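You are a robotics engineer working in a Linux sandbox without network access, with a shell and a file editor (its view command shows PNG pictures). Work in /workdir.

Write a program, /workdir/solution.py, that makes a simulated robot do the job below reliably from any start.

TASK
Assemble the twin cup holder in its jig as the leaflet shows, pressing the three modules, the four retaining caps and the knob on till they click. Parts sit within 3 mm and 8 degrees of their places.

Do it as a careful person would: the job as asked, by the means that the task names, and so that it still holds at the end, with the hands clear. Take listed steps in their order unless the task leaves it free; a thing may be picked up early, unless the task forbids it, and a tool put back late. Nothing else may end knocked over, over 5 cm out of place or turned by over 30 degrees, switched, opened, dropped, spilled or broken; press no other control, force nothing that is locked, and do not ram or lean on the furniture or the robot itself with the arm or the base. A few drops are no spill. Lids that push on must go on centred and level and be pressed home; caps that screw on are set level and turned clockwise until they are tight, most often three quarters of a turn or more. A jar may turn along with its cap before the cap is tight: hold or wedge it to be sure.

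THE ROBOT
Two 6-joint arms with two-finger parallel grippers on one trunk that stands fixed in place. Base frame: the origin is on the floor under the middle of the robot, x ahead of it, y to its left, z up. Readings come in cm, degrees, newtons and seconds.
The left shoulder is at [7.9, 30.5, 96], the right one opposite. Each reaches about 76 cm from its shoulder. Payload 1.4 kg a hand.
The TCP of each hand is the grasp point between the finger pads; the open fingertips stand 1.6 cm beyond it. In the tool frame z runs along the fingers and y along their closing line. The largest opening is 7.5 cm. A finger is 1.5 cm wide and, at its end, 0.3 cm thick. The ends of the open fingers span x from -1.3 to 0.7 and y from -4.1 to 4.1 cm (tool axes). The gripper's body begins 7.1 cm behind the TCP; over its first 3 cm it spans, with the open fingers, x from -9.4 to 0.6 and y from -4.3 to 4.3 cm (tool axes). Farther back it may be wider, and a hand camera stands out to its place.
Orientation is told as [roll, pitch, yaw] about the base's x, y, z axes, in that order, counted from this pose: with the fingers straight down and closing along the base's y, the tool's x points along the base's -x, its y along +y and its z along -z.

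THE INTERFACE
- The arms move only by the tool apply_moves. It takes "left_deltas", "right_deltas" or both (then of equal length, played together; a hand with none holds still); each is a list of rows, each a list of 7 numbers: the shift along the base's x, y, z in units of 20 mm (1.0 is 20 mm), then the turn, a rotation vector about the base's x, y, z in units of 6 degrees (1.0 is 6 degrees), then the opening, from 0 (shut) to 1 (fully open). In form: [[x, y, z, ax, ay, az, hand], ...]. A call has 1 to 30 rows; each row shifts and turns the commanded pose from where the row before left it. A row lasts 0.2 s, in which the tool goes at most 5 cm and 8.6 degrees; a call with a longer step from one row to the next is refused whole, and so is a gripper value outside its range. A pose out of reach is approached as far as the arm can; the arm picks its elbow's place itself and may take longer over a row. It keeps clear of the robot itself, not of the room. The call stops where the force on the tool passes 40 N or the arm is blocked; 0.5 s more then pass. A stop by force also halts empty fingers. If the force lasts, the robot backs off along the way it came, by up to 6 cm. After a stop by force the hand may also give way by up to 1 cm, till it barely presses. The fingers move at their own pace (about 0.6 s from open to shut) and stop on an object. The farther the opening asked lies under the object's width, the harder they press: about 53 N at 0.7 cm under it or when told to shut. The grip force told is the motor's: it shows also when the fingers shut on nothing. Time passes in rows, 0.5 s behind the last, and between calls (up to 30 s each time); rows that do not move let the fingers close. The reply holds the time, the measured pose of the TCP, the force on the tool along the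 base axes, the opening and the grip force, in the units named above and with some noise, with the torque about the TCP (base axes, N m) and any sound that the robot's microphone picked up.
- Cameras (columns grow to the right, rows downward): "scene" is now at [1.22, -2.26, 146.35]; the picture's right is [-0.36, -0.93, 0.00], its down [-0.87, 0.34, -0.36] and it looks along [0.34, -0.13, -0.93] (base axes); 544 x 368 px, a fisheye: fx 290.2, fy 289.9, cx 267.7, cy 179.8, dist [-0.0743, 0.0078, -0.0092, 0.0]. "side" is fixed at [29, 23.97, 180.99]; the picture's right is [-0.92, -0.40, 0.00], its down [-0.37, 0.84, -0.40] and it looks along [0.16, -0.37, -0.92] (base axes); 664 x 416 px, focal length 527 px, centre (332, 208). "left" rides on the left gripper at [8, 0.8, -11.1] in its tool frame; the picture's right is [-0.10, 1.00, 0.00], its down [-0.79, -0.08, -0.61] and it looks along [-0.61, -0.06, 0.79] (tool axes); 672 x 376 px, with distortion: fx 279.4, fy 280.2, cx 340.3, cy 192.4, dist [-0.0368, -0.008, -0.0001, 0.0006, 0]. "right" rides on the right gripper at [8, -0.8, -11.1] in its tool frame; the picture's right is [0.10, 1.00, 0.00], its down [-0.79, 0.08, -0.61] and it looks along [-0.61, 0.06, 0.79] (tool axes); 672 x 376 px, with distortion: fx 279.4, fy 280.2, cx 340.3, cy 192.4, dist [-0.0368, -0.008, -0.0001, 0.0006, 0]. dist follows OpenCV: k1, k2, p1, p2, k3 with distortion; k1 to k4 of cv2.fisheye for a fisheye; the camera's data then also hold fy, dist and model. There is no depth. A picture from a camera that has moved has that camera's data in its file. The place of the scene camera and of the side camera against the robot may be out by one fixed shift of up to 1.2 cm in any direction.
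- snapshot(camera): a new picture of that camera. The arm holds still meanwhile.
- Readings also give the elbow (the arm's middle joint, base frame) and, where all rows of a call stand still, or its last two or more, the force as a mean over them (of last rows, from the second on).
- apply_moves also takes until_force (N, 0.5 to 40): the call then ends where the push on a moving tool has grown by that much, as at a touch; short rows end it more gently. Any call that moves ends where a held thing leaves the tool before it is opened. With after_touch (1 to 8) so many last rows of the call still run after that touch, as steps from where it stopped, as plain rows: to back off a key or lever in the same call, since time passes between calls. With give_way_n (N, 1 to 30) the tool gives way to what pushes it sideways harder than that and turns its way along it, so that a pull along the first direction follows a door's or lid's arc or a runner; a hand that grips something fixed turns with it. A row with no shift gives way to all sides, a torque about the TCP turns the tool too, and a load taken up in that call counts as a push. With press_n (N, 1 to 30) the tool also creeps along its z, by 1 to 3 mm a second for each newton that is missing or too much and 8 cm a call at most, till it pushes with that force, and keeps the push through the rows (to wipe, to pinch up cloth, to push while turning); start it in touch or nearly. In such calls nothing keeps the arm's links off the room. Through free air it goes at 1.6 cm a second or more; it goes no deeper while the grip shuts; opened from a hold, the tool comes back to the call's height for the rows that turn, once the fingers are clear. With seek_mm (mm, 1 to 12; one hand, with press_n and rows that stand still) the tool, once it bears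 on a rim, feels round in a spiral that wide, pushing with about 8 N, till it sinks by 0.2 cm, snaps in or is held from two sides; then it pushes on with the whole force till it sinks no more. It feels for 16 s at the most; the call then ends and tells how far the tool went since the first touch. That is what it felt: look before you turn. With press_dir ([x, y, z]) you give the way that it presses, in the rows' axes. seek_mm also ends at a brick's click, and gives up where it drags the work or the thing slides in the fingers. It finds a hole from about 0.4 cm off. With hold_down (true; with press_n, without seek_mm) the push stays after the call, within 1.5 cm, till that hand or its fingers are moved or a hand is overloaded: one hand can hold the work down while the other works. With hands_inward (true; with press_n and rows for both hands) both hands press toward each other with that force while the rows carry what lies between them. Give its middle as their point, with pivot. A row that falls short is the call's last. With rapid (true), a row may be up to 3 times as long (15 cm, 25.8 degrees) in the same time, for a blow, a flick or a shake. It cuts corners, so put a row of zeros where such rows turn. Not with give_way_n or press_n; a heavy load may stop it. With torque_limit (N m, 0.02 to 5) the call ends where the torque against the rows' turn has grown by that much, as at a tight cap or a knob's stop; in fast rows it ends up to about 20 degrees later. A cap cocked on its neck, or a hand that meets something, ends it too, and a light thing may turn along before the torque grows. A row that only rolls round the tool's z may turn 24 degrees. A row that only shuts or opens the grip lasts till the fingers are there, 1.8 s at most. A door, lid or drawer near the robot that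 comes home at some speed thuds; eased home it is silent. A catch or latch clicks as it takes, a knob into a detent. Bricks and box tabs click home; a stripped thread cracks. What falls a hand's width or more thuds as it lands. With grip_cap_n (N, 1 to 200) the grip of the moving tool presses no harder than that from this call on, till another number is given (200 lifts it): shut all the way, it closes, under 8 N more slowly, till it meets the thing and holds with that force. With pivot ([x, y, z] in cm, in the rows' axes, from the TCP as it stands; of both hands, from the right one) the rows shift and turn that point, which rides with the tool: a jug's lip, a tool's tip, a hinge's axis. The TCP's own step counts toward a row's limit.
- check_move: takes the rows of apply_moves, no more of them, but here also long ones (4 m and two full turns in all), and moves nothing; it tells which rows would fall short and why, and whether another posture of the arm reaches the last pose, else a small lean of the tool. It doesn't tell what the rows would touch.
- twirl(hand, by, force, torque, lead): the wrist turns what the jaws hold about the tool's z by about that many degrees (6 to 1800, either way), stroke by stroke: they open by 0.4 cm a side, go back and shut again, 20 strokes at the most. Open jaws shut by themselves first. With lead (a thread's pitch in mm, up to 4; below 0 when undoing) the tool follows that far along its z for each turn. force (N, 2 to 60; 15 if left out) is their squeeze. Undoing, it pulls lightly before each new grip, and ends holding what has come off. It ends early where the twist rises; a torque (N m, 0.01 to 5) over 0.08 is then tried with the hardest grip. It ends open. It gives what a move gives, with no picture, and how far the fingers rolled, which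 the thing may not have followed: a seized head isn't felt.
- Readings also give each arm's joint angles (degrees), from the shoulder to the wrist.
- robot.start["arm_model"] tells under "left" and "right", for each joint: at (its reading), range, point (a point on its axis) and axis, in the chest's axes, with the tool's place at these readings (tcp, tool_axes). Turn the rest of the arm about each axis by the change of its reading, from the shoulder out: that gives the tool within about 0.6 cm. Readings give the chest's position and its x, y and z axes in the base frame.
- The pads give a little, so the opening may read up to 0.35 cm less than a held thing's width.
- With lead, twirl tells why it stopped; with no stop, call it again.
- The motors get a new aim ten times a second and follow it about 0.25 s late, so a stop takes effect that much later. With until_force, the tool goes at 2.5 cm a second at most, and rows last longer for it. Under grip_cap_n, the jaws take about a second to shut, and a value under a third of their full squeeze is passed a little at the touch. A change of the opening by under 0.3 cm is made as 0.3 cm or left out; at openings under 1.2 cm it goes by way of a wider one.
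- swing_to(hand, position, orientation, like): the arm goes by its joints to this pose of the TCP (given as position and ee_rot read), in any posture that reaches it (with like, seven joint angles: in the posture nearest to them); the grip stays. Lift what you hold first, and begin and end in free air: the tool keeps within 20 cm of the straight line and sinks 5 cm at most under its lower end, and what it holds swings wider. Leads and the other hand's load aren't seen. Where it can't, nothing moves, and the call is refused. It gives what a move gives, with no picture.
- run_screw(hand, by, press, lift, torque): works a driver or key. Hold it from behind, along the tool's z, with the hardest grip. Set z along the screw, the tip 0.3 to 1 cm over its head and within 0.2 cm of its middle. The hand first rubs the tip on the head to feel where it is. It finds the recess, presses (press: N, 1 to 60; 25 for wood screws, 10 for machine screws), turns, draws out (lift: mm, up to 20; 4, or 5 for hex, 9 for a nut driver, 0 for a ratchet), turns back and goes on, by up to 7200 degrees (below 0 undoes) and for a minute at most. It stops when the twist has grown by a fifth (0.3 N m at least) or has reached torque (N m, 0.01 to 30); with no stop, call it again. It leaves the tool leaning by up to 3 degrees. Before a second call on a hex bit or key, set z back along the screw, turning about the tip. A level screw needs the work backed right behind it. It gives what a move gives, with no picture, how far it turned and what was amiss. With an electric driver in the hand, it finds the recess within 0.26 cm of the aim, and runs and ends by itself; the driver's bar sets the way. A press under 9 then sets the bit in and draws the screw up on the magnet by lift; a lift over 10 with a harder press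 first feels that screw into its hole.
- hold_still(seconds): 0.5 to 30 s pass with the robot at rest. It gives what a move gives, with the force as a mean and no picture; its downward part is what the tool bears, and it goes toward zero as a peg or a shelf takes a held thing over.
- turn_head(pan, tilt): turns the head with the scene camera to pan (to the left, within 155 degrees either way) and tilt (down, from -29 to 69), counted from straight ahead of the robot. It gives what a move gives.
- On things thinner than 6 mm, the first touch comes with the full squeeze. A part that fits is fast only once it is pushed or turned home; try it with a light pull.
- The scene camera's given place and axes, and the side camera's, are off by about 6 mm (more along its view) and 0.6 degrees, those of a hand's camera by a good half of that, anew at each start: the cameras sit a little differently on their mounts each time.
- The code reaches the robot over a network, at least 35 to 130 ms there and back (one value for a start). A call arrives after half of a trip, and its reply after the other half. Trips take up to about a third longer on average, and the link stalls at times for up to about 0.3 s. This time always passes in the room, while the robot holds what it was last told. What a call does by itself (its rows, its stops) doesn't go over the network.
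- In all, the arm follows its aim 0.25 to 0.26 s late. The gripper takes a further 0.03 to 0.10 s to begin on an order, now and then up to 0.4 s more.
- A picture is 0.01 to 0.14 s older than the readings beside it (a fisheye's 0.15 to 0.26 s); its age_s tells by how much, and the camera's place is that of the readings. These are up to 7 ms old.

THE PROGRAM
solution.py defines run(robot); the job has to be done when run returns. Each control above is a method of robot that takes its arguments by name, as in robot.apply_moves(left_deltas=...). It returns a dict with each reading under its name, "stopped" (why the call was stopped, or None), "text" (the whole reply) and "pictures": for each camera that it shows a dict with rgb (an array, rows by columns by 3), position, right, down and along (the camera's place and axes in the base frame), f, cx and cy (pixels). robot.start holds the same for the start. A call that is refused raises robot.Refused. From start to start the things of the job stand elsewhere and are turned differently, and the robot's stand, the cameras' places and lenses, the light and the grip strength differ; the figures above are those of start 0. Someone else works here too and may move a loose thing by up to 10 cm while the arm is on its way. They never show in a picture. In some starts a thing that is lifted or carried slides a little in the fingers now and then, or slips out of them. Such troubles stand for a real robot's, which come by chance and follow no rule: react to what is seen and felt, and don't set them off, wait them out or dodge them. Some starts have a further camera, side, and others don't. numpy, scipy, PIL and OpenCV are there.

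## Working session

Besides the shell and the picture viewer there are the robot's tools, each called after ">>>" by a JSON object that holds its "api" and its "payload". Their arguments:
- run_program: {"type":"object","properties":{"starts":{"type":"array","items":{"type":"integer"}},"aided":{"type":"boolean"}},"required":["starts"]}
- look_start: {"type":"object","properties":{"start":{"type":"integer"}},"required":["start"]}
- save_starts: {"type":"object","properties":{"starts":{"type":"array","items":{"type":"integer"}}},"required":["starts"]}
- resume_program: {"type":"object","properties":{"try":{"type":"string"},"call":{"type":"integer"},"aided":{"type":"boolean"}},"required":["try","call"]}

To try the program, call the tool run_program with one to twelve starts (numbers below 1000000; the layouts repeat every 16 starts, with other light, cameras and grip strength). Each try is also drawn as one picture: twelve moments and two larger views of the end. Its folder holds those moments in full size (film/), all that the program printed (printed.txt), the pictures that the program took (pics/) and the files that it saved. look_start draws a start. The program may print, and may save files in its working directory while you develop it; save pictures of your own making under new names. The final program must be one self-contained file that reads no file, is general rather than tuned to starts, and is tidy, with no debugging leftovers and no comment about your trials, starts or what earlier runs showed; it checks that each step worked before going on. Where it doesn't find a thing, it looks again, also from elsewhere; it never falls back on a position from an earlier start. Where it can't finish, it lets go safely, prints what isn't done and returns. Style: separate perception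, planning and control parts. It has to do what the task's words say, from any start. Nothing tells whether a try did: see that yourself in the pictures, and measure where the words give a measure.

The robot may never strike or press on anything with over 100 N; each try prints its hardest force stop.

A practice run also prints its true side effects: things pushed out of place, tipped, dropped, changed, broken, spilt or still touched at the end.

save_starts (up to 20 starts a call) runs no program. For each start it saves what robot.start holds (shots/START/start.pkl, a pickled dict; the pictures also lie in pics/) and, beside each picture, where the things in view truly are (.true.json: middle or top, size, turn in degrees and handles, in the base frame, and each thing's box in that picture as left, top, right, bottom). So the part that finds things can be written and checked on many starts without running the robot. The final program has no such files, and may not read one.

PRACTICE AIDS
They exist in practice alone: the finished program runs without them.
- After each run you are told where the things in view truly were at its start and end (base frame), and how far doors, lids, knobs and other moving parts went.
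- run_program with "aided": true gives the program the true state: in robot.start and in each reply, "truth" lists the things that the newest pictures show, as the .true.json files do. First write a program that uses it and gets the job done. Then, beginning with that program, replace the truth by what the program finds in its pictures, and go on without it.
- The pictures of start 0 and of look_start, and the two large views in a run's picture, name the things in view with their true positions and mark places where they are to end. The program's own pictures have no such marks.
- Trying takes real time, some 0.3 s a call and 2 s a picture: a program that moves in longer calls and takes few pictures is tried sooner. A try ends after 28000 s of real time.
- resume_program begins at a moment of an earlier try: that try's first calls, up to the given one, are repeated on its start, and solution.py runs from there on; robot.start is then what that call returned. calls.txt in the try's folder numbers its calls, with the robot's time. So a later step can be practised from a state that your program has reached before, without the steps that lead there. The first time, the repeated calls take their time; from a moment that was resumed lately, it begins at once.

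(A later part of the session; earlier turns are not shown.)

```bash
cd /workdir; sed -n 470,1000p solution.py
```

```text
        prisms += [Prism(circle(0.68, place), 0, 0.8, "grey"), Prism(circle(0.3, place), 0.8, 2.5, "grey")]
    for x, angle in itertools.product((-WELL_X, WELL_X), (45, 135, 225, 315)):
        prisms.append(Prism(rectangle(4.42, 4.67, -0.35, 0.35), 0, 0.4, "grey", frame=pose(rot(2, angle), (x, 0, 0))))
    return Stencil(*prisms)


def mat_shape():
    half_moon = arc(2.46, -78, 78)
    return Shape(Prism(circle(3.55), 0, 0.9, "blue", [half_moon, -half_moon], bevel=0.2))


def finger_shape():
    body = [(-0.65, 0), (0.65, 0), (0.65, 2.05), (0.15, 2.05), (0.15, 2.86), (-0.65, 2.86)]
    return Shape(Prism(body, -0.9, 0.9, "orange", frame=UPRIGHT_PROFILE),
                 Prism(circle(0.92, (0.75, 1.03), 30), -0.39, 0.39, "dark", frame=UPRIGHT_PROFILE))


def dimmer_shape():
    return Shape(Prism(rectangle(-0.9, 0.9, -0.9, 0.9), 0, 2.86, "green", bevel=0.1),
                 Prism(circle(0.29), 2.86, 4.55, "plain"))


def lamp_shape():
    return Shape(Prism(rectangle(-0.7, 0.7, -1.0, 1.0), 0, 2.86, "yellow", bevel=0.1),
                 Prism(rectangle(-0.71, 0.71, -0.27, 0.27), 2.1, 2.58, "plain"))


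def charger_shape():
    return Shape(Prism(rectangle(-1.2, 1.2, -1.0, 1.0), 0, 3.99, "dark", bevel=0.1),
                 Prism(rectangle(-1.16, 1.16, -0.96, 0.96), 3.95, 4.0, "blue", [rectangle(-0.95, 0.95, -0.75, 0.75)]))


def ring_shape():
    return Shape(Prism(circle(4.35), 0, 0.8, "plain", [circle(3.75)], bevel=0.1))


def bezel_shape():
    holes = [circle(3.85, (x, 0)) for x in (-WELL_X, WELL_X)] + [circle(0.42, place) for place in POSTS]
    holes += [circle(0.5, (0, 4)), rectangle(-1.32, 1.32, -5.12, -2.88)]
    return Shape(Prism(rounded(11.6, 5.9, 1.2), 0, 0.8, "dark", holes, bevel=0.24, spacing=0.25))


def cap_shape():
    return Shape(Prism(circle(0.79), 0, 1.2, "plain", bevel=0.1, spacing=0.15))


def knob_shape():
    return Shape(Prism(circle(1.01), 0, 1.5, "plain", bevel=0.1, spacing=0.15))


@dataclass
class Grip:
    """A way to pinch a part: the closing direction, the width, the point between the pads, and its drawback.

    Flat parts are pinched as low as the table allows, whatever the height of that point.
    """
    axis: np.ndarray
    width: float
    point: tuple
    cost: float = 0.0


@dataclass(eq=False)
class Kind:
    """A kind of part: its shape, its places in the housing, how it can lie and where it can be gripped."""
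    name: str
    shape: Shape
    places: list
    folds: int          # its symmetry about z; 0 if it is round
    downs: list         # the directions in its frame that point down when it lies stably, upright first
    grips: list
    entry: float        # how far above its place it first meets the housing
    spare: float = 0.0  # how far above its place it may be let go
    clicks: bool = False
    corners: tuple = ()     # the corners (signs of x and y) that may go first into its pocket

    def __post_init__(self):
        self.colour, self.height = self.shape.prisms[0].colour, self.shape.vertices[:, 2].max()
        self.flat = self.height < 1
        self.module, self.stud = self.clicks and self.folds > 0, self.clicks and not self.folds
        self.two_faced = self.module or self.name == "bezel"     # it looks much the same the other way round
        self.symmetries = pose(rot(2, np.arange(0, 360, 360 / (self.folds or 24))))
        self.rests = []
        for down in self.downs:
            axis = np.cross(down, -Z_AXIS)
            lying = turn(90 * axis if axis.any() else 180 * X_AXIS * (down[2] > 0))
            middle = lying @ self.shape.centre
            self.rests.append(pose(lying, (-middle[0], -middle[1], TABLE_Z - (self.shape.vertices @ lying[2]).min())))

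    def lying(self, rest, yaw, place):
        """Its pose on the table in one of its rests, with its middle over a place."""
        return pose(rot(2, yaw), (place[0], place[1], 0)) @ self.rests[rest]

    def _toward(self, signs):
        return np.r_[signs, 0] / (1 if self.folds else np.sqrt(2))

    def corner(self, signs):
        """A lower corner of its body or, if it is round, the point of its lower rim that lies that way."""
        body = self.shape.prisms[0]
        return self._toward(signs) * (body.vertices().max(0) - body.bevel / 2)

    def tilted(self, signs, share=1.0):
        """The turn about a lower corner that leaves that corner lowest, in its own frame."""
        corner, swing = self.corner(signs), np.cross(Z_AXIS, self._toward(signs)) * CORNER_TILT
        return shift(*corner) @ pose(turn(swing * share)) @ shift(*-corner)

    def yaws(self, rest, step):
        """The unlike turns that it can have in one of its rests."""
        if not self.downs[rest][2]:
            return np.arange(0, 360, step)
        return np.arange(0, 360 / self.folds, step) if self.folds else np.zeros(1)


def kinds_of_parts():
    """The kinds of parts by name, in the order of the leaflet."""
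    x, y, z = np.eye(3)
    corners = tuple(itertools.product((-1, 1), repeat=2))
    pockets = [pose(rot(2, angle), (side * WELL_X, 0, -POCKET_DEPTH)) @ pose(rot(2, 180), (4.75, 0, 0))
               for side, angles in POCKET_ANGLES.items() for angle in angles]

    def rim(angles, radius, width, cost, centre=(0, 0, 0)):
        return [Grip(rot(2, angle) @ x, width, rot(2, angle) @ x * radius + centre, cost) for angle in angles]

    def askew(grip, angles):
        """The grip with its closing line tilted about x, which lets the hand lean across a web."""
        return [Grip(rot(0, angle) @ grip.axis, grip.width, grip.point, grip.cost + abs(angle) / 6) for angle in angles]

    def tall(axis, width, heights):
        return [Grip(axis, width, (0, 0, height), cost) for height, cost in zip(heights, (0.6, 0.3, 0, 0.3))]

    def ends(length, x=0.0, cost=1.0):
        return [Grip(z, length, (x, 0, length / 2), cost)]

    webs = [Grip(x, 3.74, (0, 0, 0))]
    for u in (-1, 1):
        webs.append(Grip(x, 2.07, (10.565 * u, 0, 0), 3.5))
        for v in (-1, 1):
            webs += askew(Grip(y, 2.15, (WELL_X * u, 4.865 * v, 0), 3.0), (0, -6 * v, -12 * v))

    kinds = [
        Kind("mat", mat_shape(), [shift(s * WELL_X, 0, -WELL_DEPTH) for s in (-1, 1)], 2, [-z],
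             [Grip(x, 1.04, (0, 0, 0)), *rim((-50, -25, 0, 25, 50), 3.0, 1.1, 0.5)], WELL_DEPTH, 1.5),
        Kind("grip finger", finger_shape(), pockets, 1, [-z, -x, y, -y, z],
             [Grip(y, 1.8, (-0.2, 0, 2.6), 0.6), Grip(y, 1.8, (-0.1, 0, 2.2), 0.2), Grip(y, 1.8, (0, 0, 1.75)),
              Grip(y, 1.8, (0, 0, 1.0), 0.3), Grip(x, 0.8, (-0.25, 0, 2.6), 0.8), Grip(x, 0.8, (-0.25, 0, 2.8), 1.3),
              *ends(2.86, -0.2)],
             POCKET_DEPTH, 1.0, False, corners[:2]),
        Kind("dimmer", dimmer_shape(), [shift(0, 4, -POCKET_DEPTH)], 4, [-z, x],
             tall(x, 1.8, (2.6, 2.25, 1.75, 0.9)) + ends(4.55, cost=6.0), POCKET_DEPTH, 1.0, True, corners),
        Kind("lamp", lamp_shape(), [shift(0, 0, -POCKET_DEPTH)], 2, [-z, x, y, z],
             tall(x, 1.4, (2.6, 2.25, 1.75, 0.9)) + tall(y, 2.0, (2.6, 2.25, 1.75, 0.9)) + ends(2.86),
             POCKET_DEPTH, 1.0, True, corners),
        Kind("charger", charger_shape(), [shift(0, -4, -POCKET_DEPTH)], 2, [-z, y, x, z],
             tall(x, 2.4, (3.5, 2.9, 2.0, 0.9)) + tall(y, 2.0, (3.5, 2.9, 2.0, 0.9)) + ends(4.0),
             POCKET_DEPTH, 1.0, True, corners),
        # The four tabs round a ring's place lie on the axes of its frame, like the walls of a pocket.
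        Kind("ring", ring_shape(), [pose(rot(2, 45), (s * WELL_X, 0, 0)) for s in (-1, 1)], 0, [-z],
             rim([0], 4.05, 0.6, 0.0), 0.4, corners=corners),
        Kind("bezel", bezel_shape(), [shift(z=0.8)], 1, [-z], webs, 1.7),
        Kind("cap", cap_shape(), [shift(*place, 1.6) for place in POSTS], 0, [-z, z, x],
             [Grip(x, 1.6, (0, 0, height), cost) for height, cost in ((0.75, 0), (0.95, 0.5), (0.4, 2))], 0.9, 0.0, True),
        Kind("knob", knob_shape(), [shift(0, 4, 1.7)], 0, [-z, z, x],
             [Grip(x, 2.1, (0, 0, height), cost) for height, cost in ((0.85, 0), (1.2, 0.5), (0.5, 2))], 0.8, 0.0, True)]
    return {kind.name: kind for kind in kinds}


HOUSING = housing_shape()
KINDS = kinds_of_parts()
LARGEST_FIRST = sorted(KINDS.values(), key=lambda kind: -kind.shape.radius)


# ======================================================================================
# Perception: pictures and edge fitting
# ======================================================================================

class Picture:
    """One camera picture with its lens model and the camera's pose in the base frame."""

    def __init__(self, data, where=None):
        self.rgb = np.ascontiguousarray(data["rgb"])
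        self.size = np.array(self.rgb.shape[1::-1])
        self.focal = np.array([data["f"], data.get("fy", data["f"])])
        self.middle = np.array([data["cx"], data["cy"]])
        self.lens, self.dist = data.get("model"), data.get("dist")
        told = pose(np.array([data["right"], data["down"], data["along"]]).T, data["position"])
        self.pose = told if where is None else where
        self.tone = self.rgb.astype(np.float32)
        self.covered = np.zeros(self.rgb.shape[:2], np.uint8)

    def _distort(self, flat):
        x, y = flat[..., 0], flat[..., 1]
        r2 = x * x + y * y
        if self.lens == "fisheye":
            r = np.sqrt(r2) + 1e-9
            t = np.arctan(r)
            return flat * (t * (1 + sum(k * t ** (2 * i + 2) for i, k in enumerate(self.dist))) / r)[..., None]
        if self.lens == "radial":
            k1, k2, p1, p2, k3 = self.dist
            q = np.minimum(r2, 3.5)
            scale = 1 + q * (k1 + q * (k2 + q * k3))
            return np.stack([x * scale + 2 * p1 * x * y + p2 * (r2 + 2 * x * x),
                             y * scale + p1 * (r2 + 2 * y * y) + 2 * p2 * x * y], -1)
        return flat

    def project(self, points):
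        local = (points - self.pose[:3, 3]) @ self.pose[:3, :3]
        return self._distort(local[..., :2] / np.maximum(local[..., 2:], 1e-2)) * self.focal + self.middle

    def rays(self, pixels):
        """Directions in the base frame along which the pixels look."""
        wanted = (np.asarray(pixels, float) - self.middle) / self.focal
        flat = wanted.copy()
        for _ in range(30):
            flat += wanted - self._distort(flat)
        return unit(np.concatenate([flat, np.ones_like(flat[..., :1])], -1) @ self.pose[:3, :3].T)

    def at_height(self, pixels, height):
        rays, eye = self.rays(pixels), self.pose[:3, 3]
        return eye + rays * (height - eye[2]) / np.minimum(rays[..., 2:], -1e-3)

    def shows(self, pixels, border=3):
        """Which pixels lie in the picture and off the robot's own hand."""
        inside = ((pixels > border) & (pixels < self.size - 1 - border)).all(-1)
        index = np.clip(pixels + 0.5, 0, self.size - 1).astype(int)
        return inside & (self.covered[index[..., 1], index[..., 0]] == 0)

    def sample(self, image, pixels, method=cv2.INTER_LINEAR):
        grid = pixels.astype(np.float32).reshape(len(pixels), -1, 2)
        values = cv2.remap(image, grid[..., 0], grid[..., 1], method, borderMode=cv2.BORDER_REPLICATE)
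        return values.reshape(pixels.shape[:-1] + image.shape[2:])

    def normals(self, points, tangents):
        """Pixels of edge points, and the unit normals of the edges in the picture."""
        pixels = self.project(points)
        along = unit(self.project(points + 0.01 * tangents) - pixels)
        return pixels, along[..., ::-1] * (1, -1)

    def slopes(self, points, normals):
        """Pixels that each point moves along its normal for each cm along the base axes."""
        pixels = self.project(points)
        return np.stack([((self.project(points + 0.01 * axis) - pixels) * normals).sum(1) / 0.01
                         for axis in np.eye(3)], 1)

    def cover_hand(self, tool, opening):
        """Marks the pixels that the camera's own gripper hides."""
        body = np.array(list(itertools.product((0.8, -9.0), (-4.5, 4.5), (-6.7, -10.0))))
        for corners in (*on_both_fingers(FINGER_POINT, opening), *on_both_fingers(FINGER_ROOT, opening), body):
            outline = cv2.convexHull(np.int32(np.clip(self.project(carry(tool, corners)), -2000, 2000)))
            cv2.fillConvexPoly(self.covered, outline, 1)
        self.covered = cv2.dilate(self.covered, np.ones((5, 5), np.uint8))

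    def shadow_of(self, bodies):
        """The pixels that the (shape, pose) pairs fill, holes and all, as far as they stand on or over the table."""
        filled = np.zeros_like(self.covered)
        for shape, where in bodies:
            for prism in shape.prisms:
                corners = carry(where, prism.vertices())
                ahead = corners[(corners - self.pose[:3, 3]) @ self.pose[:3, 2] > 1]
                if len(ahead) and corners[:, 2].max() > TABLE_Z + 0.1:
                    cv2.fillConvexPoly(filled, cv2.convexHull(np.int32(np.clip(self.project(ahead), -2000, 2000))), 1)
        return filled > 0

    def edge_strength(self, pixels, normals, reach):
        """Offsets along the normals, how fast tone and colour change there, and the brightness there."""
        offsets = np.arange(-reach - 1, reach + 1.01, 0.5)
        line = pixels[:, None] + offsets[:, None] * normals[:, None]
        along = (normals[:, ::-1] * (1, -1))[:, None]
        profile = sum(self.sample(self.tone, line + k * along, cv2.INTER_CUBIC) for k in (-1, 0, 1)) / 3
        slope = (profile[:, 4:] - profile[:, :-4]) / 2
        grey = slope.mean(2)
        change = np.sqrt(grey ** 2 + 2 * ((slope - grey[..., None]) ** 2).mean(2))
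        return offsets[2:-2], change, profile[:, 2:-2].mean(2) + 70

    def find_edges(self, pixels, normals, reach):
        """For each point the offset of the likeliest edge along its normal, and that edge's strength.

        An edge counts by how much it stands out of the shading beside it, so that soft shadows count little.
        """
        offsets, change, level = self.edge_strength(pixels, normals, reach + 2)
        shading = cv2.erode(change, np.ones((1, 11), np.uint8))
        offsets, change, level, shading = offsets[4:-4], change[:, 4:-4], level[:, 4:-4], shading[:, 4:-4]
        peaks = np.zeros_like(change)
        inner = change[:, 1:-1]
        peaks[:, 1:-1] = ((change - shading) / level)[:, 1:-1] * ((inner > change[:, :-2]) & (inner >= change[:, 2:]))
        best = (np.sqrt(peaks) * np.exp(-(offsets / reach) ** 2)).argmax(1).clip(1, len(offsets) - 2)
        row = np.arange(len(pixels))
        before, peak, after = (change[row, best + k] for k in (-1, 0, 1))
        fine = 0.25 * (before - after) / np.minimum(before - 2 * peak + after, -1e-9)
        return offsets[best] + np.clip(fine, -0.5, 0.5), peaks[row, best]


@dataclass
class Fit:
    pose: np.ndarray
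    support: float = 0.0        # share of the edges in view that the picture bears out
    count: int = 0              # edge points in view
    information: np.ndarray = None

    def merit(self, count):
        """Its support, marked down if far fewer edges than that count are in view."""
        return self.support * min(1.0, self.count / (0.7 * count + 1))


EDGE_FLOOR = 0.0145


def edges_in_view(picture, shape, where, others=()):
    """Indices of the shape's edge points that neither it nor the other (shape, pose) pairs hide."""
    eye = picture.pose[:3, 3]
    index = shape.seen_edges(carry(inverse(where), eye))
    index = index[picture.shows(picture.project(carry(where, shape.points[index])))]
    for other, there in others:
        into = inverse(there)
        index = index[~other.hides(carry(into @ where, shape.points[index]), carry(into, eye))]
    return index


def spread(shifts, turns, axes=None):
    """Information matrix of a pose known to these deviations, along the given axes."""
    root = np.diag(1 / np.r_[np.broadcast_to(shifts, 3), np.broadcast_to(turns, 3)])
    if axes is not None:
        root = root @ np.kron(np.eye(2), axes.T)
    return root.T @ root


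def spread_in_view(shifts, turns, depth, eye, focus, origin, axes=None):
    """Like spread, but about a focus rather than the pose's origin, and with a deviation in depth from an eye."""
    along_ray, about_focus = np.r_[unit(focus - eye), 0, 0, 0] / depth, lever(focus - origin)
    return about_focus.T @ (spread(shifts, turns, axes) + np.outer(along_ray, along_ray)) @ about_focus


def robust_step(slopes, offsets, trust, reach, prior, strayed):
    """The step that best explains the offsets that agree with each other, and its information matrix."""
    step = np.zeros(6)
    for width in (1.0, 0.5, 0.3, 0.2, 0.2):
        weights = trust / (1 + ((offsets - slopes @ step) / (width * reach)) ** 2)
        information = slopes.T @ (slopes * weights[:, None])
        step = np.linalg.solve(information + prior, slopes.T @ (weights * offsets) - prior @ strayed)
    return step, information


def fit_edges(picture, shape, start, prior, others=(), reaches=(6, 4, 3, 2, 2), expected=None):
    """Pose at which the shape's edges best match the picture; prior holds it to the expected pose."""
    expected = start if expected is None else expected
    now, index = start, ()
    for count, reach in enumerate(reaches):
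        if count in (0, 2):
            index = edges_in_view(picture, shape, now, others)
        if len(index) < 8:
            return Fit(start)
        points, tangents = shape.edges_at(now, index)
        pixels, normals = picture.normals(points, tangents)
        offsets, strength = picture.find_edges(pixels, normals, reach)
        by_point = picture.slopes(points, normals)
        slopes = np.c_[by_point, np.cross(points - now[:3, 3], by_point) * DEG]
        trust = np.clip(strength / EDGE_FLOOR - 0.6, 0, 2) / 2 / (0.5 + 0.1 * reach) ** 2
        step, information = robust_step(slopes, offsets, trust, reach, prior, gap(now, expected))
        now = nudge(now, step)
    borne_out = (np.abs(offsets - slopes @ step) < 0.7) & (strength > EDGE_FLOOR)
    return Fit(now, borne_out.mean(), len(index), information)


# ======================================================================================
# Perception: searching for outlines
# ======================================================================================

def edge_field(grey, valid, full=0.04, sharp=False, blur=1.25):
    """Each pixel's edge as a vector at twice its angle, of length one at full contrast.

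    If only sharp edges are wanted, an edge counts by how much it stands out of the shading about it.
    """
    tone = cv2.GaussianBlur(np.log(grey + 25), (0, 0), blur)
    across, down = (cv2.Sobel(tone, -1, *order) * (blur / 8) for order in ((1, 0), (0, 1)))
    size = np.hypot(across, down) + 1e-6
    own = size - sharp * cv2.morphologyEx(size, cv2.MORPH_OPEN, cv2.getStructuringElement(cv2.MORPH_ELLIPSE, (7, 7)))
    scale = valid * own ** 2 / (own ** 2 + full ** 2) / size ** 2
    return (across ** 2 - down ** 2) * scale, 2 * across * down * scale


class PlanView:
    """A picture as seen from straight above on a level plane, and the edges in it."""

    def __init__(self, picture, low, high, height, cell, **edge_options):
        self.cell = cell
        xs, ys = (np.arange(a, b, cell) for a, b in zip(low, high))
        self.points = np.stack(np.broadcast_arrays(xs[None], ys[:, None], height), -1)
        self.pixels = picture.project(self.points)
        self.valid = picture.shows(self.pixels, 1).astype(np.float32)
        self.field = edge_field(picture.sample(picture.tone, self.pixels).mean(2), self.valid, **edge_options)

    def match(self, points, tangents):
        """How well the edges bear out an outline whose origin lies at each cell, from -1 to 1."""
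        half = int(np.abs(points[:, :2]).max() / self.cell) + 2
        cells = np.rint(points[:, :2] / self.cell).astype(int) + half
        angle = 2 * np.arctan2(tangents[:, 0], -tangents[:, 1])
        sums = []
        for image, weights in zip((*self.field, self.valid), (np.cos(angle), np.sin(angle), 1.0)):
            kernel = np.zeros((2 * half + 1,) * 2, np.float32)
            np.add.at(kernel, (cells[:, 1], cells[:, 0]), weights)
            sums.append(cv2.filter2D(image, -1, kernel, borderType=cv2.BORDER_CONSTANT))
        return (sums[0] + sums[1]) / np.maximum(sums[2], 0.6 * len(points))

    def peaks(self, score, floor, apart, most):
        """The cells of the highest separate peaks."""
        size = 2 * int(apart / self.cell) + 1
        rows, columns = np.nonzero((score == cv2.dilate(score, np.ones((size, size), np.uint8))) & (score > floor))
        order = np.argsort(-score[rows, columns])[:most]
        return list(zip(rows[order], columns[order]))


def search_outline(picture, shape, low, high, levels, yaws, cell, most=3):
    """The likeliest level poses of a shape, by the rims of its top face, with that face at one of the levels."""
    top = shape.prisms[0].high
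    rim = (np.abs(shape.points[:, 2] - top) < 1e-3)
    found = []
    for level in levels:
        view = PlanView(picture, low, high, level, cell)
        for yaw in yaws:
            turned = rot(2, yaw)
            score = view.match(shape.points[rim] @ turned.T, shape.tangents[rim] @ turned.T)
            found += [(score[k], pose(turned, view.points[k] - top * Z_AXIS)) for k in view.peaks(score, 0, 3, 1)]
    found.sort(key=lambda item: -item[0])
    return found[:most]


def fit_housing(picture, expected, doubt, hiders=()):
    """The housing's pose in a picture whose camera is known to about doubt (cm, at the housing)."""
    prior = spread(2 * doubt + 0.2, 3 * doubt + 0.5)
    best = fit_edges(picture, HOUSING, expected, prior, hiders) if doubt < 1 else Fit(expected)
    if best.support < 0.6 + 0.2 * (doubt > 0.6):
        reach = 14 + 2 * doubt
        levels = expected[2, 3] + np.array([0, -0.8, 0.8]) * doubt
        yaws = heading(expected) + np.linspace(-3, 3, 5) * min(doubt, 3)
        for _, start in search_outline(picture, HOUSING, expected[:2, 3] - reach, expected[:2, 3] + reach,
                                       levels, yaws, 0.25):
            fit = fit_edges(picture, HOUSING, start, prior, hiders, (10, 8, 6, 4, 3, 2, 2))
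            if norm(gap(fit.pose, expected)[:3]) < 2 + 4 * doubt:
                best = max(best, fit, key=lambda f: f.support - 0.1 * min(norm(gap(f.pose, expected)[:3]), 1))
    return best


def discover_housing(picture):
    """The housing's fit in a picture, wherever it stands before the robot, or None.

    The bezel has the same outline, but its size in the picture shows that it lies lower.
    """
    starts = []
    for _, start in search_outline(picture, HOUSING, (25, -55), (80, 40), HOUSING_TOP + np.array([-2, 0, 2]),
                                   np.arange(-118, -61, 4), 0.3, 20):
        if all(norm(start[:2, 3] - other[:2, 3]) > 5 for other in starts):
            starts.append(start)
    reaches = (10, 8, 6, 4, 3, 2, 2) if picture.pose[2, 3] < 125 else (3, 2, 2, 2)
    fits = [fit_edges(picture, HOUSING, start, spread(3, 5), (), reaches) for start in starts[:3]]
    return max((fit for fit in fits if fit.support > 0.8 and fit.count > 200 and abs(fit.pose[2, 3] - HOUSING_TOP) < 2.8),
               key=lambda fit: fit.support, default=None)


def agreed_housing(fits):
    """The housing's pose from its fits by camera; those that don't ride on a hand are placed best."""
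    best = max(fits.values(), key=lambda fit: fit.support).pose
    rows = np.array([(*fit.pose[:2, 3], heading(fit.pose), 1 if camera in HANDS else 4) for camera, fit in fits.items()
                     if norm(fit.pose[:2, 3] - best[:2, 3]) < 8])
    x, y, yaw = np.average(rows[:, :3], 0, rows[:, 3])
    return pose(rot(2, yaw), (x, y, HOUSING_TOP))


def fit_camera_mount(picture, mount, opening):
    """The camera's pose in the tool frame, from the outlines of the dark fingers against what lies behind."""
    pieces = [(a + (b - a) * t, unit(b - a), outward) for line, outward in ((FINGER_FRONT, 1), (FINGER_BACK, -1))
              for a, b in zip(line, line[1:]) for t in (0.125, 0.375, 0.625, 0.875)]
    points, tangents, outward = (np.array(column) for column in zip(*pieces))
    points = on_both_fingers(points, opening).reshape(-1, 3)
    tangents, outward = on_both_fingers(tangents, 0).reshape(-1, 3), np.r_[outward, -outward]
    prior, now, grey = spread(0.3, 0.25), mount, picture.tone.mean(2)
    for reach in (16, 10, 6, 3, 2, 2):
        picture.pose = now
        pixels, normals = picture.normals(points, tangents)
        normals *= np.sign(((picture.project(points + 0.01 * outward[:, None] * Y_AXIS) - pixels) * normals)
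                           .sum(1, keepdims=True))
        offsets = np.arange(-reach - 1, reach + 1.01, 0.25)
        profile = picture.sample(grey, pixels[:, None] + offsets[:, None] * normals[:, None], cv2.INTER_CUBIC)
        rise, offsets = profile[:, 8:] - profile[:, :-8], offsets[4:-4]
        best = (rise * np.exp(-0.5 * (offsets / reach) ** 2)).argmax(1)
        by_point = -picture.slopes(points, normals)
        slopes = np.c_[by_point, np.cross(points - now[:3, 3], by_point) * DEG]
        trust = (rise.max(1) > 12) / 0.5 ** 2
        step, information = robust_step(slopes, offsets[best], trust, reach, prior, gap(now, mount))
        now = nudge(now, step)
    return Fit(now, np.mean((np.abs(offsets[best] - slopes @ step) < 0.7) & (trust > 0)), len(points), information)


# ======================================================================================
# Perception: finding the parts
# ======================================================================================

# For each colour its span of hues, its least saturation and its least chroma.
HUES = {"orange": (5, 36, 0.33, 20), "yellow": (40, 68, 0.33, 16), "green": (100, 170, 0.22, 8),
        "blue": (190, 240, 0.33, 22)}
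COLOURS = ["plain", "dark", *HUES]


def colour_map(picture):
    """Each pixel's index in COLOURS and its brightness, both judged against the light table."""
    tone = cv2.GaussianBlur(picture.tone, (0, 0), 0.7)
    few = tone[::4, ::4].reshape(-1, 3)
    grey = few.mean(1)
    white = np.median(few[(np.ptp(few, axis=1) < 0.35 * grey) & (grey >= np.median(grey))], 0)
    hue, saturation, value = cv2.split(cv2.cvtColor(tone * (white.mean() / white), cv2.COLOR_RGB2HSV))
    around = cv2.morphologyEx(cv2.resize(value, None, fx=0.25, fy=0.25, interpolation=cv2.INTER_AREA),
                              cv2.MORPH_CLOSE, np.ones((25, 25), np.uint8))
    brightness = value / np.maximum(cv2.resize(around, value.shape[::-1]), 0.8 * white.mean())
    colours = (brightness < 0.52).astype(np.uint8)
    for name, (low, high, vivid, chroma) in HUES.items():
        colours[(saturation > vivid) & (saturation * value > chroma) & (hue > low) & (hue < high)] = COLOURS.index(name)
    return colours, brightness


@dataclass(eq=False)
class Sighting:
    kind: Kind
    fit: Fit
    score: float
    distance: float
    margin: float = 1.0     # by how much it beats the best unlike pose

    @property
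    def middle(self):
        return carry(self.fit.pose, self.kind.shape.centre)

    @property
    def sound(self):
```

```bash
cd /workdir; sed -n 1000,1500p solution.py
```

```text
    def sound(self):
        return self.fit.support > 0.55 and self.score > 0.25

    def depth_doubt(self, eye):
        """The likely error of its place, as a vector along the line of sight: its size tells little of its distance."""
        return unit(self.middle - eye) * self.distance ** 2 / (650 * self.kind.shape.radius)

    def on_table(self, eye):
        """Its pose at rest on the table, brought there along the line of sight as far as that is in doubt."""
        doubt, drop = self.depth_doubt(eye), settled(self.kind, self.fit.pose)[2, 3] - self.fit.pose[2, 3]
        return settled(self.kind, shift(*doubt * doubt[2] * drop / (doubt[2] ** 2 + 0.05 ** 2)) @ self.fit.pose)


class Finder:
    """Finds parts in one picture. Hiders are (shape, pose) pairs that may stand in the way."""

    def __init__(self, picture, hiders=()):
        self.picture, self.hiders = picture, list(hiders)
        self.colours, self.brightness = colour_map(picture)
        self.edges = edge_field(picture.tone.mean(2), picture.covered == 0, 0.015, True)

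    @property
    def eye(self):
        return self.picture.pose[:3, 3]

    def _skin_in_view(self, shape, poses):
        """For a stack of poses: the pixels of the skin points, the area each shows, and the colour there."""
        points = carry(poses, shape.skin)
        toward = self.eye - points
        depth = -toward @ self.picture.pose[:3, 2]
        facing = np.maximum((shape.skin_normals @ np.swapaxes(poses[..., :3, :3], -1, -2) * toward).sum(-1), 0)
        area = facing * (shape.prisms[0].spacing * self.picture.focal[0]) ** 2 / np.maximum(depth, 1) ** 3
        pixels = self.picture.project(points)
        index = np.clip(pixels + 0.5, 0, self.picture.size - 1).astype(int)
        return pixels, area * self.picture.shows(pixels, 1), self.colours[index[..., 1], index[..., 0]]

    @staticmethod
    def _agreement(shape, area, seen):
        """The share of the main colour's area that shows it, and a bonus or malus for the other colours."""
        main = shape.prisms[0].colour
        shares = []
        for colour in dict.fromkeys(p.colour for p in shape.prisms):
            own = area * (shape.colours == colour)
            right = seen == COLOURS.index(colour) if colour in (main, "blue", "dark") else seen != COLOURS.index(main)
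            if colour == main == "plain":
                right = seen <= 1
            shares.append(((own * right).sum(-1) / np.maximum(own.sum(-1), 1e-6), own.sum(-1) / (area.sum(-1) + 1e-6)))
        return shares[0][0], sum((share - 0.7) * np.minimum(12 * part, 0.5) for share, part in shares[1:])

    def _in_the_way(self, shape, where):
        return [(other, there) for other, there in self.hiders
                if segment_gap(there[:3, 3], self.eye, where[:3, 3]) < other.radius + shape.radius + 1]

    def _bare_skin(self, shape, where):
        """As _skin_in_view for one pose, but without what the body itself or others hide."""
        pixels, area, seen = self._skin_in_view(shape, where)
        for other, there in [(shape, where), *self._in_the_way(shape, where)]:
            facing, into = np.flatnonzero(area > 0), inverse(there)
            area[facing[other.hides(carry(into @ where, shape.skin[facing]), carry(into, self.eye))]] = 0
        return pixels, area, seen

    def sees(self, kind, where):
        """Whether most of a part at that pose would be in view."""
        shape = kind.shape
        if not self.picture.shows(self.picture.project(carry(where, shape.centre)), 0) and not kind.flat:
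            return False
        in_view = edges_in_view(self.picture, shape, where, self._in_the_way(shape, where))
        return len(in_view) > 0.6 * len(shape.seen_edges(carry(inverse(where), self.eye)))

    def judge(self, kind, start, prior, reach=0.3, expected=None):
        """Fits the part from a pose that is off by about reach, and scores it by its edges and colours (0 to 1)."""
        shape = kind.shape
        distance = norm(carry(start, shape.centre) - self.eye)
        first = np.clip(reach * self.picture.focal[0] / distance, 3, 12)
        reaches = (*np.rint(np.geomspace(first, 2, 3 + int(first > 5) + int(first > 8))), 2)
        fit = fit_edges(self.picture, shape, start, prior, self._in_the_way(shape, start), reaches, expected)
        share, bonus = self._agreement(shape, *self._bare_skin(shape, fit.pose)[1:])
        in_view = min(1.0, fit.count / (0.6 * len(shape.seen_edges(carry(inverse(fit.pose), self.eye))) + 1))
        if kind.stud:
            share *= 0.6 + 0.4 * self.end_agrees(kind, fit.pose)
        return Sighting(kind, fit, (fit.support * share + 0.5 * bonus) * in_view, distance)

    def mark(self, kind, where):
        """How many pixels speak for a two-faced part lying that way round, less those against.

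        That is told by the bezel's window, by a shaft that stands out, or by a patch that is bluer than the body.
        """
        picture, shape = self.picture, kind.shape
        x, y, z = np.abs(shape.points.T)
        telling = (x < 1.5) & (y < 5.4) & (z > 0.7) if kind.flat else z > shape.prisms[0].high + 0.1
        if telling.any():
            index = edges_in_view(picture, shape, where, self._in_the_way(shape, where))
            index = index[telling[index]]
            if not len(index):
                return 0.0
            pixels, normals = picture.normals(*shape.edges_at(where, index))
            offsets, strength = picture.find_edges(pixels, normals, 2)
            return 2 * (((np.abs(offsets) < 1.2) & (strength > EDGE_FLOOR)) - 0.5).sum()
        pixels, area, _ = self._bare_skin(shape, where)
        tone = picture.sample(picture.tone, pixels) + 10
        blueness = (tone[:, 2] - tone[:, 0]) / tone.sum(1)
        body, patch = area * (shape.colours == kind.colour), area * (shape.colours != kind.colour)
        excess = patch @ blueness / (patch.sum() + 1e-6) - body @ blueness / (body.sum() + 1e-6)
        return patch.sum() * np.clip(excess / 0.015 - 1, -0.4, 1.5)

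    def end_agrees(self, kind, where):
        """How well the end of a small round part that faces the camera looks as it should: blank, or with a hole."""
        picture, radius = self.picture, kind.shape.vertices[:, 0].max()
        toward = unit(self.eye - where[:3, 3])
        facing = where[:3, 2] @ toward
        if abs(facing) < 0.3:
            return 0.5
        middle = carry(where, (0, 0, kind.height * (facing > 0)))
        across = unit(np.cross(where[:3, 2], toward))
        pixels, normals = picture.normals(middle + np.outer(np.linspace(-0.4, 0.4, 5) * radius, across), across)
        reach = 0.6 * radius * abs(facing) * picture.focal[0] / norm(self.eye - middle)
        blank = (picture.find_edges(pixels, normals, max(round(reach - 0.5), 1))[1] < 2 * EDGE_FLOOR).mean()
        return blank if facing > 0 else 1 - blank

    def _edge_match(self, pixels, normals, edges):
        """How well a field of edges bears out an outline, at each of a stack of places in the picture."""
        columns, rows = np.clip(pixels + 0.5, 0, self.picture.size - 1).astype(int).T
        angles = 2 * np.arctan2(normals[:, 1], normals[:, 0])
        return (np.cos(angles) @ edges[0][rows, columns] + np.sin(angles) @ edges[1][rows, columns]) / len(normals)

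    def aligned(self, kind, where, reach):
        """How well a part's edges meet those in the picture when it is shifted within reach, and its best pose."""
        picture, shape = self.picture, kind.shape
        index, middle = shape.seen_edges(carry(inverse(where), self.eye)), carry(where, shape.centre)
        pixels, normals = picture.normals(*shape.edges_at(where, index))
        offsets = np.stack(np.meshgrid(*[np.arange(-reach, reach + 0.01, 0.1)] * 2, [0.0]), -1).reshape(-1, 3)
        moved = pixels + (picture.project(middle + offsets) - picture.project(middle))[:, None]
        scores = self._edge_match(moved, normals, self.edges)
        return scores.max(), shift(*offsets[scores.argmax()]) @ where

    def scattered(self, shape, where, frame, doubt, prior):
        """The best fit among many poses that stray from one by about doubt (shifts and turns, in a frame)."""
        picture, hiders, random = self.picture, self._in_the_way(shape, where), np.random.default_rng(0)
        index = edges_in_view(picture, shape, where, hiders)
        if len(index) < 8:
            return Fit(where)
        points, tangents = shape.edges_at(where, index[::len(index) // 160 + 1])
        normals, edges = picture.normals(points, tangents)[1], [cv2.GaussianBlur(e, (0, 0), 1.5) for e in self.edges]

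        def moves(strays):
            return frame @ pose(turn(strays[:, 3:] * doubt[3:]), strays[:, :3] * doubt[:3]) @ inverse(frame)

        def ranked(strays):
            return strays[np.argsort(-self._edge_match(picture.project(carry(moves(strays), points)), normals, edges))]

        crowd, chosen = random.normal(size=(4000, 6)), []
        crowd[::4, 3:5] *= (3, 2)
        for shrink in (0.3, 0.15, 0.07):
            best = ranked(crowd)[:100]
            crowd = np.vstack([best, np.repeat(best, 20, 0) + random.normal(0, shrink, (2000, 6))])
        for stray in ranked(crowd):
            if len(chosen) < 6 and all(norm(stray - other) > 0.6 for other in chosen):
                chosen.append(stray)
        return max((fit_edges(picture, shape, move @ where, prior, hiders, (3, 2, 2, 2))
                    for move in moves(np.array(chosen))), key=lambda fit: fit.merit(len(index)))

    def nearby(self, kind, where):
        """The best sighting of a part that lies about so, on no known surface."""
        shape, prior = kind.shape, spread((0.6, 0.6, 0.2), 5)
        doubt = np.r_[0.6, 0.6, 0.2, np.full(3, 10 / np.sqrt(shape.radius))]
        starts = where, self.scattered(shape, where, shift(*carry(where, shape.centre)), doubt, prior).pose
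        return max((self.judge(kind, start, prior, 0.2) for start in starts), key=lambda s: s.score)

    def on_table(self, kind, starts, doubt=0.25, reach=0.4):
        """The best fit among poses on the table, with its margin over those that lie another way."""
        prior = spread((1, 1, doubt), (0.7, 0.7, 12))
        found = [self.judge(kind, start, prior, reach) for start in starts]
        found.sort(key=lambda s: -s.score)
        best = found[0]
        if kind.two_faced:
            both = [best, self.judge(kind, other_way(kind, best.fit.pose), prior, 0.1)]
            lead = self.mark(kind, both[0].fit.pose) - self.mark(kind, both[1].fit.pose)
            both[int(lead < 0)].score, both[int(lead < 0)].margin = max(s.score for s in both), abs(lead) / 50
            return both[int(lead < 0)]
        unlike = [s for s in found if turn_between(kind, s.fit.pose, best.fit.pose) > 25]
        best.margin = best.score - unlike[0].score if unlike else 1.0
        return best

    def _poses_for_blob(self, kind, pixels, rests, most=6):
        """The poses on the table at which the part best covers a blob of its colour."""
        shape, centre, poses = kind.shape, pixels.mean(0), []
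        main = shape.colours == kind.colour
        for rest in rests:
            height = carry(kind.rests[rest], shape.centre)[2]
            place = self.picture.at_height(centre, height)
            stack = kind.lying(rest, kind.yaws(rest, 15.0), place)
            shown, area, _ = self._skin_in_view(shape, stack)
            middles = (shown * (area * main)[..., None]).sum(1) / ((area * main).sum(1, keepdims=True) + 1e-6)
            stack[:, :3, 3] += place - self.picture.at_height(middles, height)
            poses.append(stack)
        poses = np.concatenate(poses)
        _, area, seen = self._skin_in_view(shape, poses)
        share, bonus = self._agreement(shape, area, seen)
        size = (area * main).sum(1)
        scores = share * size / np.maximum(size + len(pixels) - share * size, size) + 0.5 * bonus
        ranked = poses[np.argsort(-scores)[:(scores > 0.35).sum()]]
        if kind.colour == "dark":       # its shadow is a part of the blob
            ranked = [where for _, where in sorted((self.aligned(kind, p, 1.2) for p in ranked), key=lambda o: -o[0])]
        chosen = []
        for where in ranked:
            if len(chosen) < most and all(turn_between(kind, where, other) > 25 for other in chosen):
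                chosen.append(where)
        return chosen

    def _by_colour(self, kind, low, high, rests):
        mask = self.colours == COLOURS.index(kind.colour)
        if kind.colour == "dark":
            mask = (self.brightness < 0.38) | (self.colours == COLOURS.index("blue"))
            mask &= ~self.picture.shadow_of(self.hiders)
        mask &= self.picture.covered == 0
        _, labels, stats, centres = cv2.connectedComponentsWithStats(
            cv2.morphologyEx(mask.astype(np.uint8), cv2.MORPH_OPEN, np.ones((2, 2), np.uint8), anchor=(0, 0)))
        places = self.picture.at_height(centres, TABLE_Z + 1.2)
        depth = (places - self.eye) @ self.picture.pose[:3, 2]
        usual = len(kind.shape.skin) / 4 * (kind.shape.prisms[0].spacing * self.picture.focal[0]) ** 2
        sizes = stats[:, cv2.CC_STAT_AREA] / (usual * norm(places - self.eye, axis=1) / depth ** 3)
        for k in np.flatnonzero((places[:, :2] > low).all(1) & (places[:, :2] < high).all(1)
                                & (sizes > 0.25) & (sizes < 3.5)):
            pixels = np.argwhere(labels == k)[:, ::-1].astype(float)
            pieces = [pixels]
            if sizes[k] > 1.2 and len(kind.places) > 1:
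                along = (pixels - pixels.mean(0)) @ np.linalg.svd(pixels - pixels.mean(0), False)[2][0]
                pieces += [pixels[along < 0], pixels[along >= 0]]
            yield from filter(None, (self._poses_for_blob(kind, piece, rests) for piece in pieces))

    def _by_outline(self, kind, low, high, rests):
        shape = kind.shape
        top = shape.prisms[0].high
        rim = np.abs(shape.points[:, 2] - top) < 1e-3
        margin = shape.radius + 0.5
        cell = shape.radius ** 0.45 * np.clip(norm(np.r_[(low + high) / 2, TABLE_Z] - self.eye) / 300, 0.06, 0.12)
        faint = {"full": 0.006, "sharp": True} if kind.colour == "plain" else {}
        view = PlanView(self.picture, low - margin, high + margin, TABLE_Z + top, cell, **faint)
        yaws = np.arange(0, 180, 15 if shape.radius < 6 else 5) if kind.folds else [0]
        scores = np.array([view.match(shape.points[rim] @ rot(2, yaw).T, shape.tangents[rim] @ rot(2, yaw).T)
                           for yaw in yaws])
        inside = ((view.points[..., :2] > low) & (view.points[..., :2] < high)).all(-1)
        floor, apart = (0.3, 0.6) if shape.radius < 2 else (0.2, 3)
        for cell in view.peaks(scores.max(0) * inside, floor, apart, 2 * len(kind.places) + 3):
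            # The rim that matched may be the upper or the lower one.
            yaw, level = yaws[scores[:, cell[0], cell[1]].argmax()], TABLE_Z + shape.prisms[0].bevel
            places = [view.points[cell], self.picture.at_height(view.pixels[cell], level)]
            tumbled = sorted((self.aligned(kind, kind.lying(rest, turned, np.mean(places, 0)), 0.8)
                              for rest in rests[1:] for turned in kind.yaws(rest, 22.5)), key=lambda o: -o[0])
            yield [kind.lying(0, yaw, place) for place in places] + [where for _, where in tumbled[:7]]

    def shows(self, kind, place, reach):
        """Whether the picture shows a place on the table, with enough of the kind's colour within reach of it."""
        pixels = self.picture.project(np.c_[np.vstack([circle(r, place[:2], 10) for r in np.arange(0.3, reach, 0.4)]),
                                            np.full(36 * len(np.arange(0.3, reach, 0.4)), TABLE_Z + 0.8)])
        columns, rows = pixels[self.picture.shows(pixels)].astype(int).T
        return (self.colours[rows, columns] == COLOURS.index(kind.colour)).sum() > kind.shape.radius ** 2

    def find(self, kind, place, reach, tumbled=False):
        """Sightings of a kind on the table, within reach of a place; tumbled ones may lie any way."""
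        low, high = place[:2] - reach, place[:2] + reach
        rests = range(len(kind.rests) if tumbled else 1 + kind.module)
        if kind.colour == "plain" or kind.flat:
            candidates = self._by_outline(kind, low, high, rests) if self.shows(kind, place, 1.2 * reach + 2) else []
        else:
            candidates = self._by_colour(kind, low, high, rests)
        found = []
        for sighting in sorted((self.on_table(kind, starts) for starts in candidates), key=lambda s: -s.score):
            if sighting.score > 0.3 and all(norm(sighting.middle - s.middle) > 1.3 for s in found):
                found.append(sighting)
        return found

    def find_aloft(self, kind, places, shelves):
        """Sightings of a kind about some places, or on level shelves, each given by its middle and its reach."""
        starts = [lifted(place, height) for place in places for height in np.linspace(0, kind.entry, 3)]
        for middle, reach in shelves:
            height, lowered = middle[2] - TABLE_Z, copy(self)
            lowered.picture, lowered.hiders = copy(self.picture), [(s, lifted(w, -height)) for s, w in self.hiders]
            lowered.picture.pose = lifted(self.picture.pose, -height)
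            starts += [lifted(s.fit.pose, height) for s in lowered.find(kind, middle, reach, tumbled=True)]
        return [s for s in (self.nearby(kind, start) for start in starts) if s.score > 0.3]


def segment_gap(point, start, end):
    along = np.clip((point - start) @ (end - start) / ((end - start) @ (end - start)), 0, 1)
    return norm(start + along * (end - start) - point)


def settled(kind, where, level=TABLE_Z):
    """The pose in which a part that nearly rests on a level surface truly does."""
    if kind.folds or abs(where[2, 2]) > 0.7:
        down = where[:3, np.abs(where[2, :3]).argmax()]
    else:
        down = unit(np.cross(where[:3, 2], np.cross(where[:3, 2], Z_AXIS)))
    swing = np.cross(down * -np.sign(down[2]), -Z_AXIS)
    axes = turn(unit(swing) * np.arcsin(norm(swing)) / DEG) @ where[:3, :3]
    upright = pose(axes, carry(where, kind.shape.centre) - axes @ kind.shape.centre)
    return lifted(upright, level - carry(upright, kind.shape.vertices)[:, 2].min())


def other_way(kind, where):
    """The pose in which the body of a two-faced part fills the same space the other way round."""
    if kind.flat:
        return where @ pose(rot(2, 180))
    axis = int(abs(where[2, 1]) > abs(where[2, 0]))
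    return where @ shift(z=kind.shape.prisms[0].high) @ pose(rot(axis, 180))


def turn_between(kind, a, b):
    """The angle between two poses of a part, its symmetry allowed for."""
    traces = np.einsum("sij,ij->s", a[:3, :3] @ kind.symmetries[:, :3, :3], b[:3, :3])
    return np.arccos(np.clip((traces.max() - 1) / 2, -1, 1)) / DEG


# ======================================================================================
# Perception: where the hand truly is
# ======================================================================================

class Calibration:
    """How one arm's true joints and camera differ from its readings, learned from known things in view.

    The values are a shift of the arm's base, a step of the camera on its mount, and for each joint
    an offset, the play toward its last motion, the sag under load and the play toward that load.
    """

    USUAL = np.r_[np.zeros(15), -0.18, -0.07, -0.03, -0.02, -0.08, -0.05, 0, 0.09, 0, 0.35, 0.2, 0, 0, 0, 0, 0.02, 0.05, 0]
    DOUBT = np.r_[3, 3, 0.2, np.full(6, np.inf), 2, 1.5, 1.5, 4, 3, 3, np.full(6, 0.05),
                  0.01, 0.04, 0.1, 0.2, 0.2, 0.2, 0.01, 0.01, 0.01, 0.05, 0.05, 0.05]
    SCATTER = np.diag([0.04, 0.04, 0.04, 0.12, 0.12, 0.12]) ** 2

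    def __init__(self, hand, mount):
        self.hand, self.mount = hand, mount.pose
        self.values, self.views = self.USUAL.copy(), []
        self.local = np.eye(4)      # a last correction, good near the posture of the latest view
        unsure = np.linalg.inv(mount.information + spread(0.3, 0.25)) + np.linalg.inv(spread(0.05, 0.1))
        self.prior = np.diag(self.DOUBT ** -2.0)
        self.prior[3:9, 3:9] = np.linalg.inv(unsure)

    def _traits(self, q, trend):
        load = weight_torques(self.hand, q)
        return np.stack([np.ones_like(load), trend + 0 * load, load, np.tanh(load / 0.05)], -2)

    def _tool(self, values, q, traits):
        return shift(*values[:3]) @ forward(self.hand, q + (values[9:].reshape(4, 6) * traits).sum(-2))

    def tool(self, q, trend):
        """The tool's true pose at these readings, the joints having last moved with that trend."""
        return self.local @ self._tool(self.values, q, self._traits(q, trend))

    def camera(self):
        """The camera's true pose in the tool frame."""
        return nudge(self.mount, self.values[3:9])

    def rough_readings(self, tool):
        return backward(self.hand, shift(*-self.values[:3]) @ tool) - self.values[9:15]

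    def rough_tools(self, q):
        return shift(*self.values[:3]) @ forward(self.hand, q + self.values[9:15])

    def readings(self, tool, trend=0.0):
        """The joint readings at which the tool truly has that pose, or comes nearest to it."""
        true = backward(self.hand, shift(*-self.values[:3]) @ inverse(self.local) @ tool, least_bend=10.0)
        return true - (self.values[9:].reshape(4, 6) * self._traits(true - self.values[9:15], trend)).sum(-2)

    def learn(self, q, trend, picture, fit, truth, unsure=0.0):
        """Takes in that a thing fitted in the picture truly has a pose (known but for the covariance unsure)."""
        camera = truth @ inverse(fit.pose) @ picture.pose
        to_camera = lever(camera[:3, 3] - truth[:3, 3])
        variance = np.linalg.inv(fit.information + spread(50, 100)) + unsure
        weight = np.linalg.cholesky(np.linalg.inv(to_camera @ variance @ to_camera.T + self.SCATTER)).T
        self.views.append((q, self._traits(q, trend), camera, weight))
        self.views = self.views[:15] + self.views[15:][-60:]
        qs, traits, cameras, weights = (np.array(column) for column in zip(*self.views))

        def misfit(values):
            errors = gap(self._tool(values, qs, traits) @ nudge(self.mount, values[3:9]), cameras)
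            return (weights @ errors[..., None])[..., 0]

        errors = misfit(self.values)
        slopes = np.stack([misfit(self.values + step) - errors for step in np.eye(len(self.values)) * 0.01], -1) * 100
        trust = np.ones(len(qs))
        for _ in range(4):
            weighted = (slopes * trust[:, None, None]).reshape(-1, len(self.values))
            step = -np.linalg.solve(weighted.T @ slopes.reshape(weighted.shape) + self.prior,
                                    weighted.T @ errors.ravel() + self.prior @ (self.values - self.USUAL))
            trust = 1 / (1 + ((errors + slopes @ step) ** 2).sum(1) / 25)
        self.values, self.local = self.values + step, np.eye(4)
        seen = self.tool(q, trend) @ self.camera() @ inverse(camera) @ truth
        known = np.linalg.inv(variance)
        left = np.linalg.solve(known + spread(0.2, 0.2), known @ gap(seen, truth))
        self.local = truth @ inverse(nudge(truth, left))


# ======================================================================================
# Perception: what is known of the job
# ======================================================================================

@dataclass(eq=False)
class Part:
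    kind: Kind
    pose: np.ndarray
    certainty: float = 0.0  # how sure it is which way round it lies, from 0 to 1
    place: int = None       # the index of its place in the housing, once it is there
    setbacks: int = 0
    stuck: bool = False     # whether it sits in its place but has to come out again

    @property
    def middle(self):
        return carry(self.pose, self.kind.shape.centre)

    @property
    def aloft(self):
        """Whether it lies on or in the housing rather than on the table."""
        return carry(self.pose, self.kind.shape.vertices)[:, 2].min() > TABLE_Z + 0.6


class World:
    """The housing's pose and the parts found so far."""

    def __init__(self, housing):
        self.housing, self.parts = housing, []
        self.failures = []      # (hand, tool pose) pairs from which something went wrong
        self.phantoms = []      # places where a part was thought to lie, but wasn't found

    def bodies(self, without=None):
        return [(HOUSING, self.housing)] + [(p.kind.shape, p.pose) for p in self.parts if p is not without]

    def fitted(self, without=None):
        """The parts in the housing that may hide some of its top face."""
        return [(p.kind.shape, p.pose) for p in self.parts
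                if p.place is not None and p is not without and p.kind.name != "mat"]

    def fixed(self):
        return [(HOUSING, self.housing), *self.fitted()]

    def cover(self, without=None):
        """The bezel, once it is fitted."""
        return next((p for p in self.parts if p.kind.name == "bezel" and p.place is not None and p is not without), None)

    def top_level(self):
        return self.cover().pose[2, 3] + self.cover().kind.height if self.cover() else HOUSING_TOP

    def shelves(self):
        """The middle and the reach of each level face of the housing on which a dropped part may lie."""
        wells = [(carry(self.housing, (x, 0, height - WELL_DEPTH)), WELL_RADIUS)
                 for x in (-WELL_X, WELL_X) for height in (0, KINDS["mat"].height)]
        return wells + [(np.r_[self.housing[:2, 3], self.top_level() + height], 12.0) for height in (0, 0.8)]

    def bears(self, kind, where):
        """Whether a part at that pose would rest on the housing or on what is fitted, neither sunk nor afloat."""
        points = carry(where, kind.shape.skin)
        free = np.min([shape.distance(carry(inverse(there), points)) for shape, there in self.fixed()], 0)
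        return free.min() < 0.7 and (free < -0.6).mean() < 0.05

    def loose(self, kind=None):
        return [p for p in self.parts if p.place is None and kind in (None, p.kind)]

    def room(self, points):
        """How far points lie within this job's stretch of the bench, as seen from above."""
        x, y, _ = carry(inverse(self.housing), points).T
        outside = [np.max([x0 - x, x - x1, y0 - y, y - y1], 0) for x0, x1, y0, y1, _ in FURNITURE]
        return np.min([y - BENCH_FRONT, BENCH_BACK - y, *outside], 0)

    def brink(self, points):
        """How much nearer points lie to the bench's front edge than a part may tumble."""
        return np.maximum(BENCH_FRONT + TUMBLE - carry(inverse(self.housing), points)[..., 1], 0)

    def into_leaflet(self, points):
        """How far points reach into the space that the leaflet may take up."""
        left, right, foot, lean = LEAFLET_ZONE
        x, y, z = np.moveaxis(carry(inverse(self.housing), points), -1, 0)
        behind = y + 1.0 - foot - (z + HOUSING_TOP - TABLE_Z) * np.tan(lean * DEG)
        return np.maximum(np.min([behind, x - left, right - x], 0), 0)

    def in_jig(self, point):
        return (np.abs(carry(inverse(self.housing), point)[:2]) < np.add(JIG_PLATE, 0.2)).all()

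    def missing(self, kind):
        return len(kind.places) - sum(part.kind is kind for part in self.parts)

    def free_places(self, kind):
        taken = {p.place for p in self.parts if p.kind is kind}
        return [k for k in range(len(kind.places)) if k not in taken]

    def place_under(self, part):
        """The index of the free place in which a loose part sits, home or not, else None."""
        for place in self.free_places(part.kind):
            goal = self.housing @ part.kind.places[place]
            step = part.pose[:3, 3] - goal[:3, 3]
            if norm(step[:2]) < 0.4 and step[2] < part.kind.entry - 0.2 and turn_between(part.kind, part.pose, goal) < 15:
                return place
        return None


# ======================================================================================
# Perception: looking with a hand's camera
# ======================================================================================

@dataclass
class Hold:
    """A part in a hand, and its pose in the tool frame."""
```

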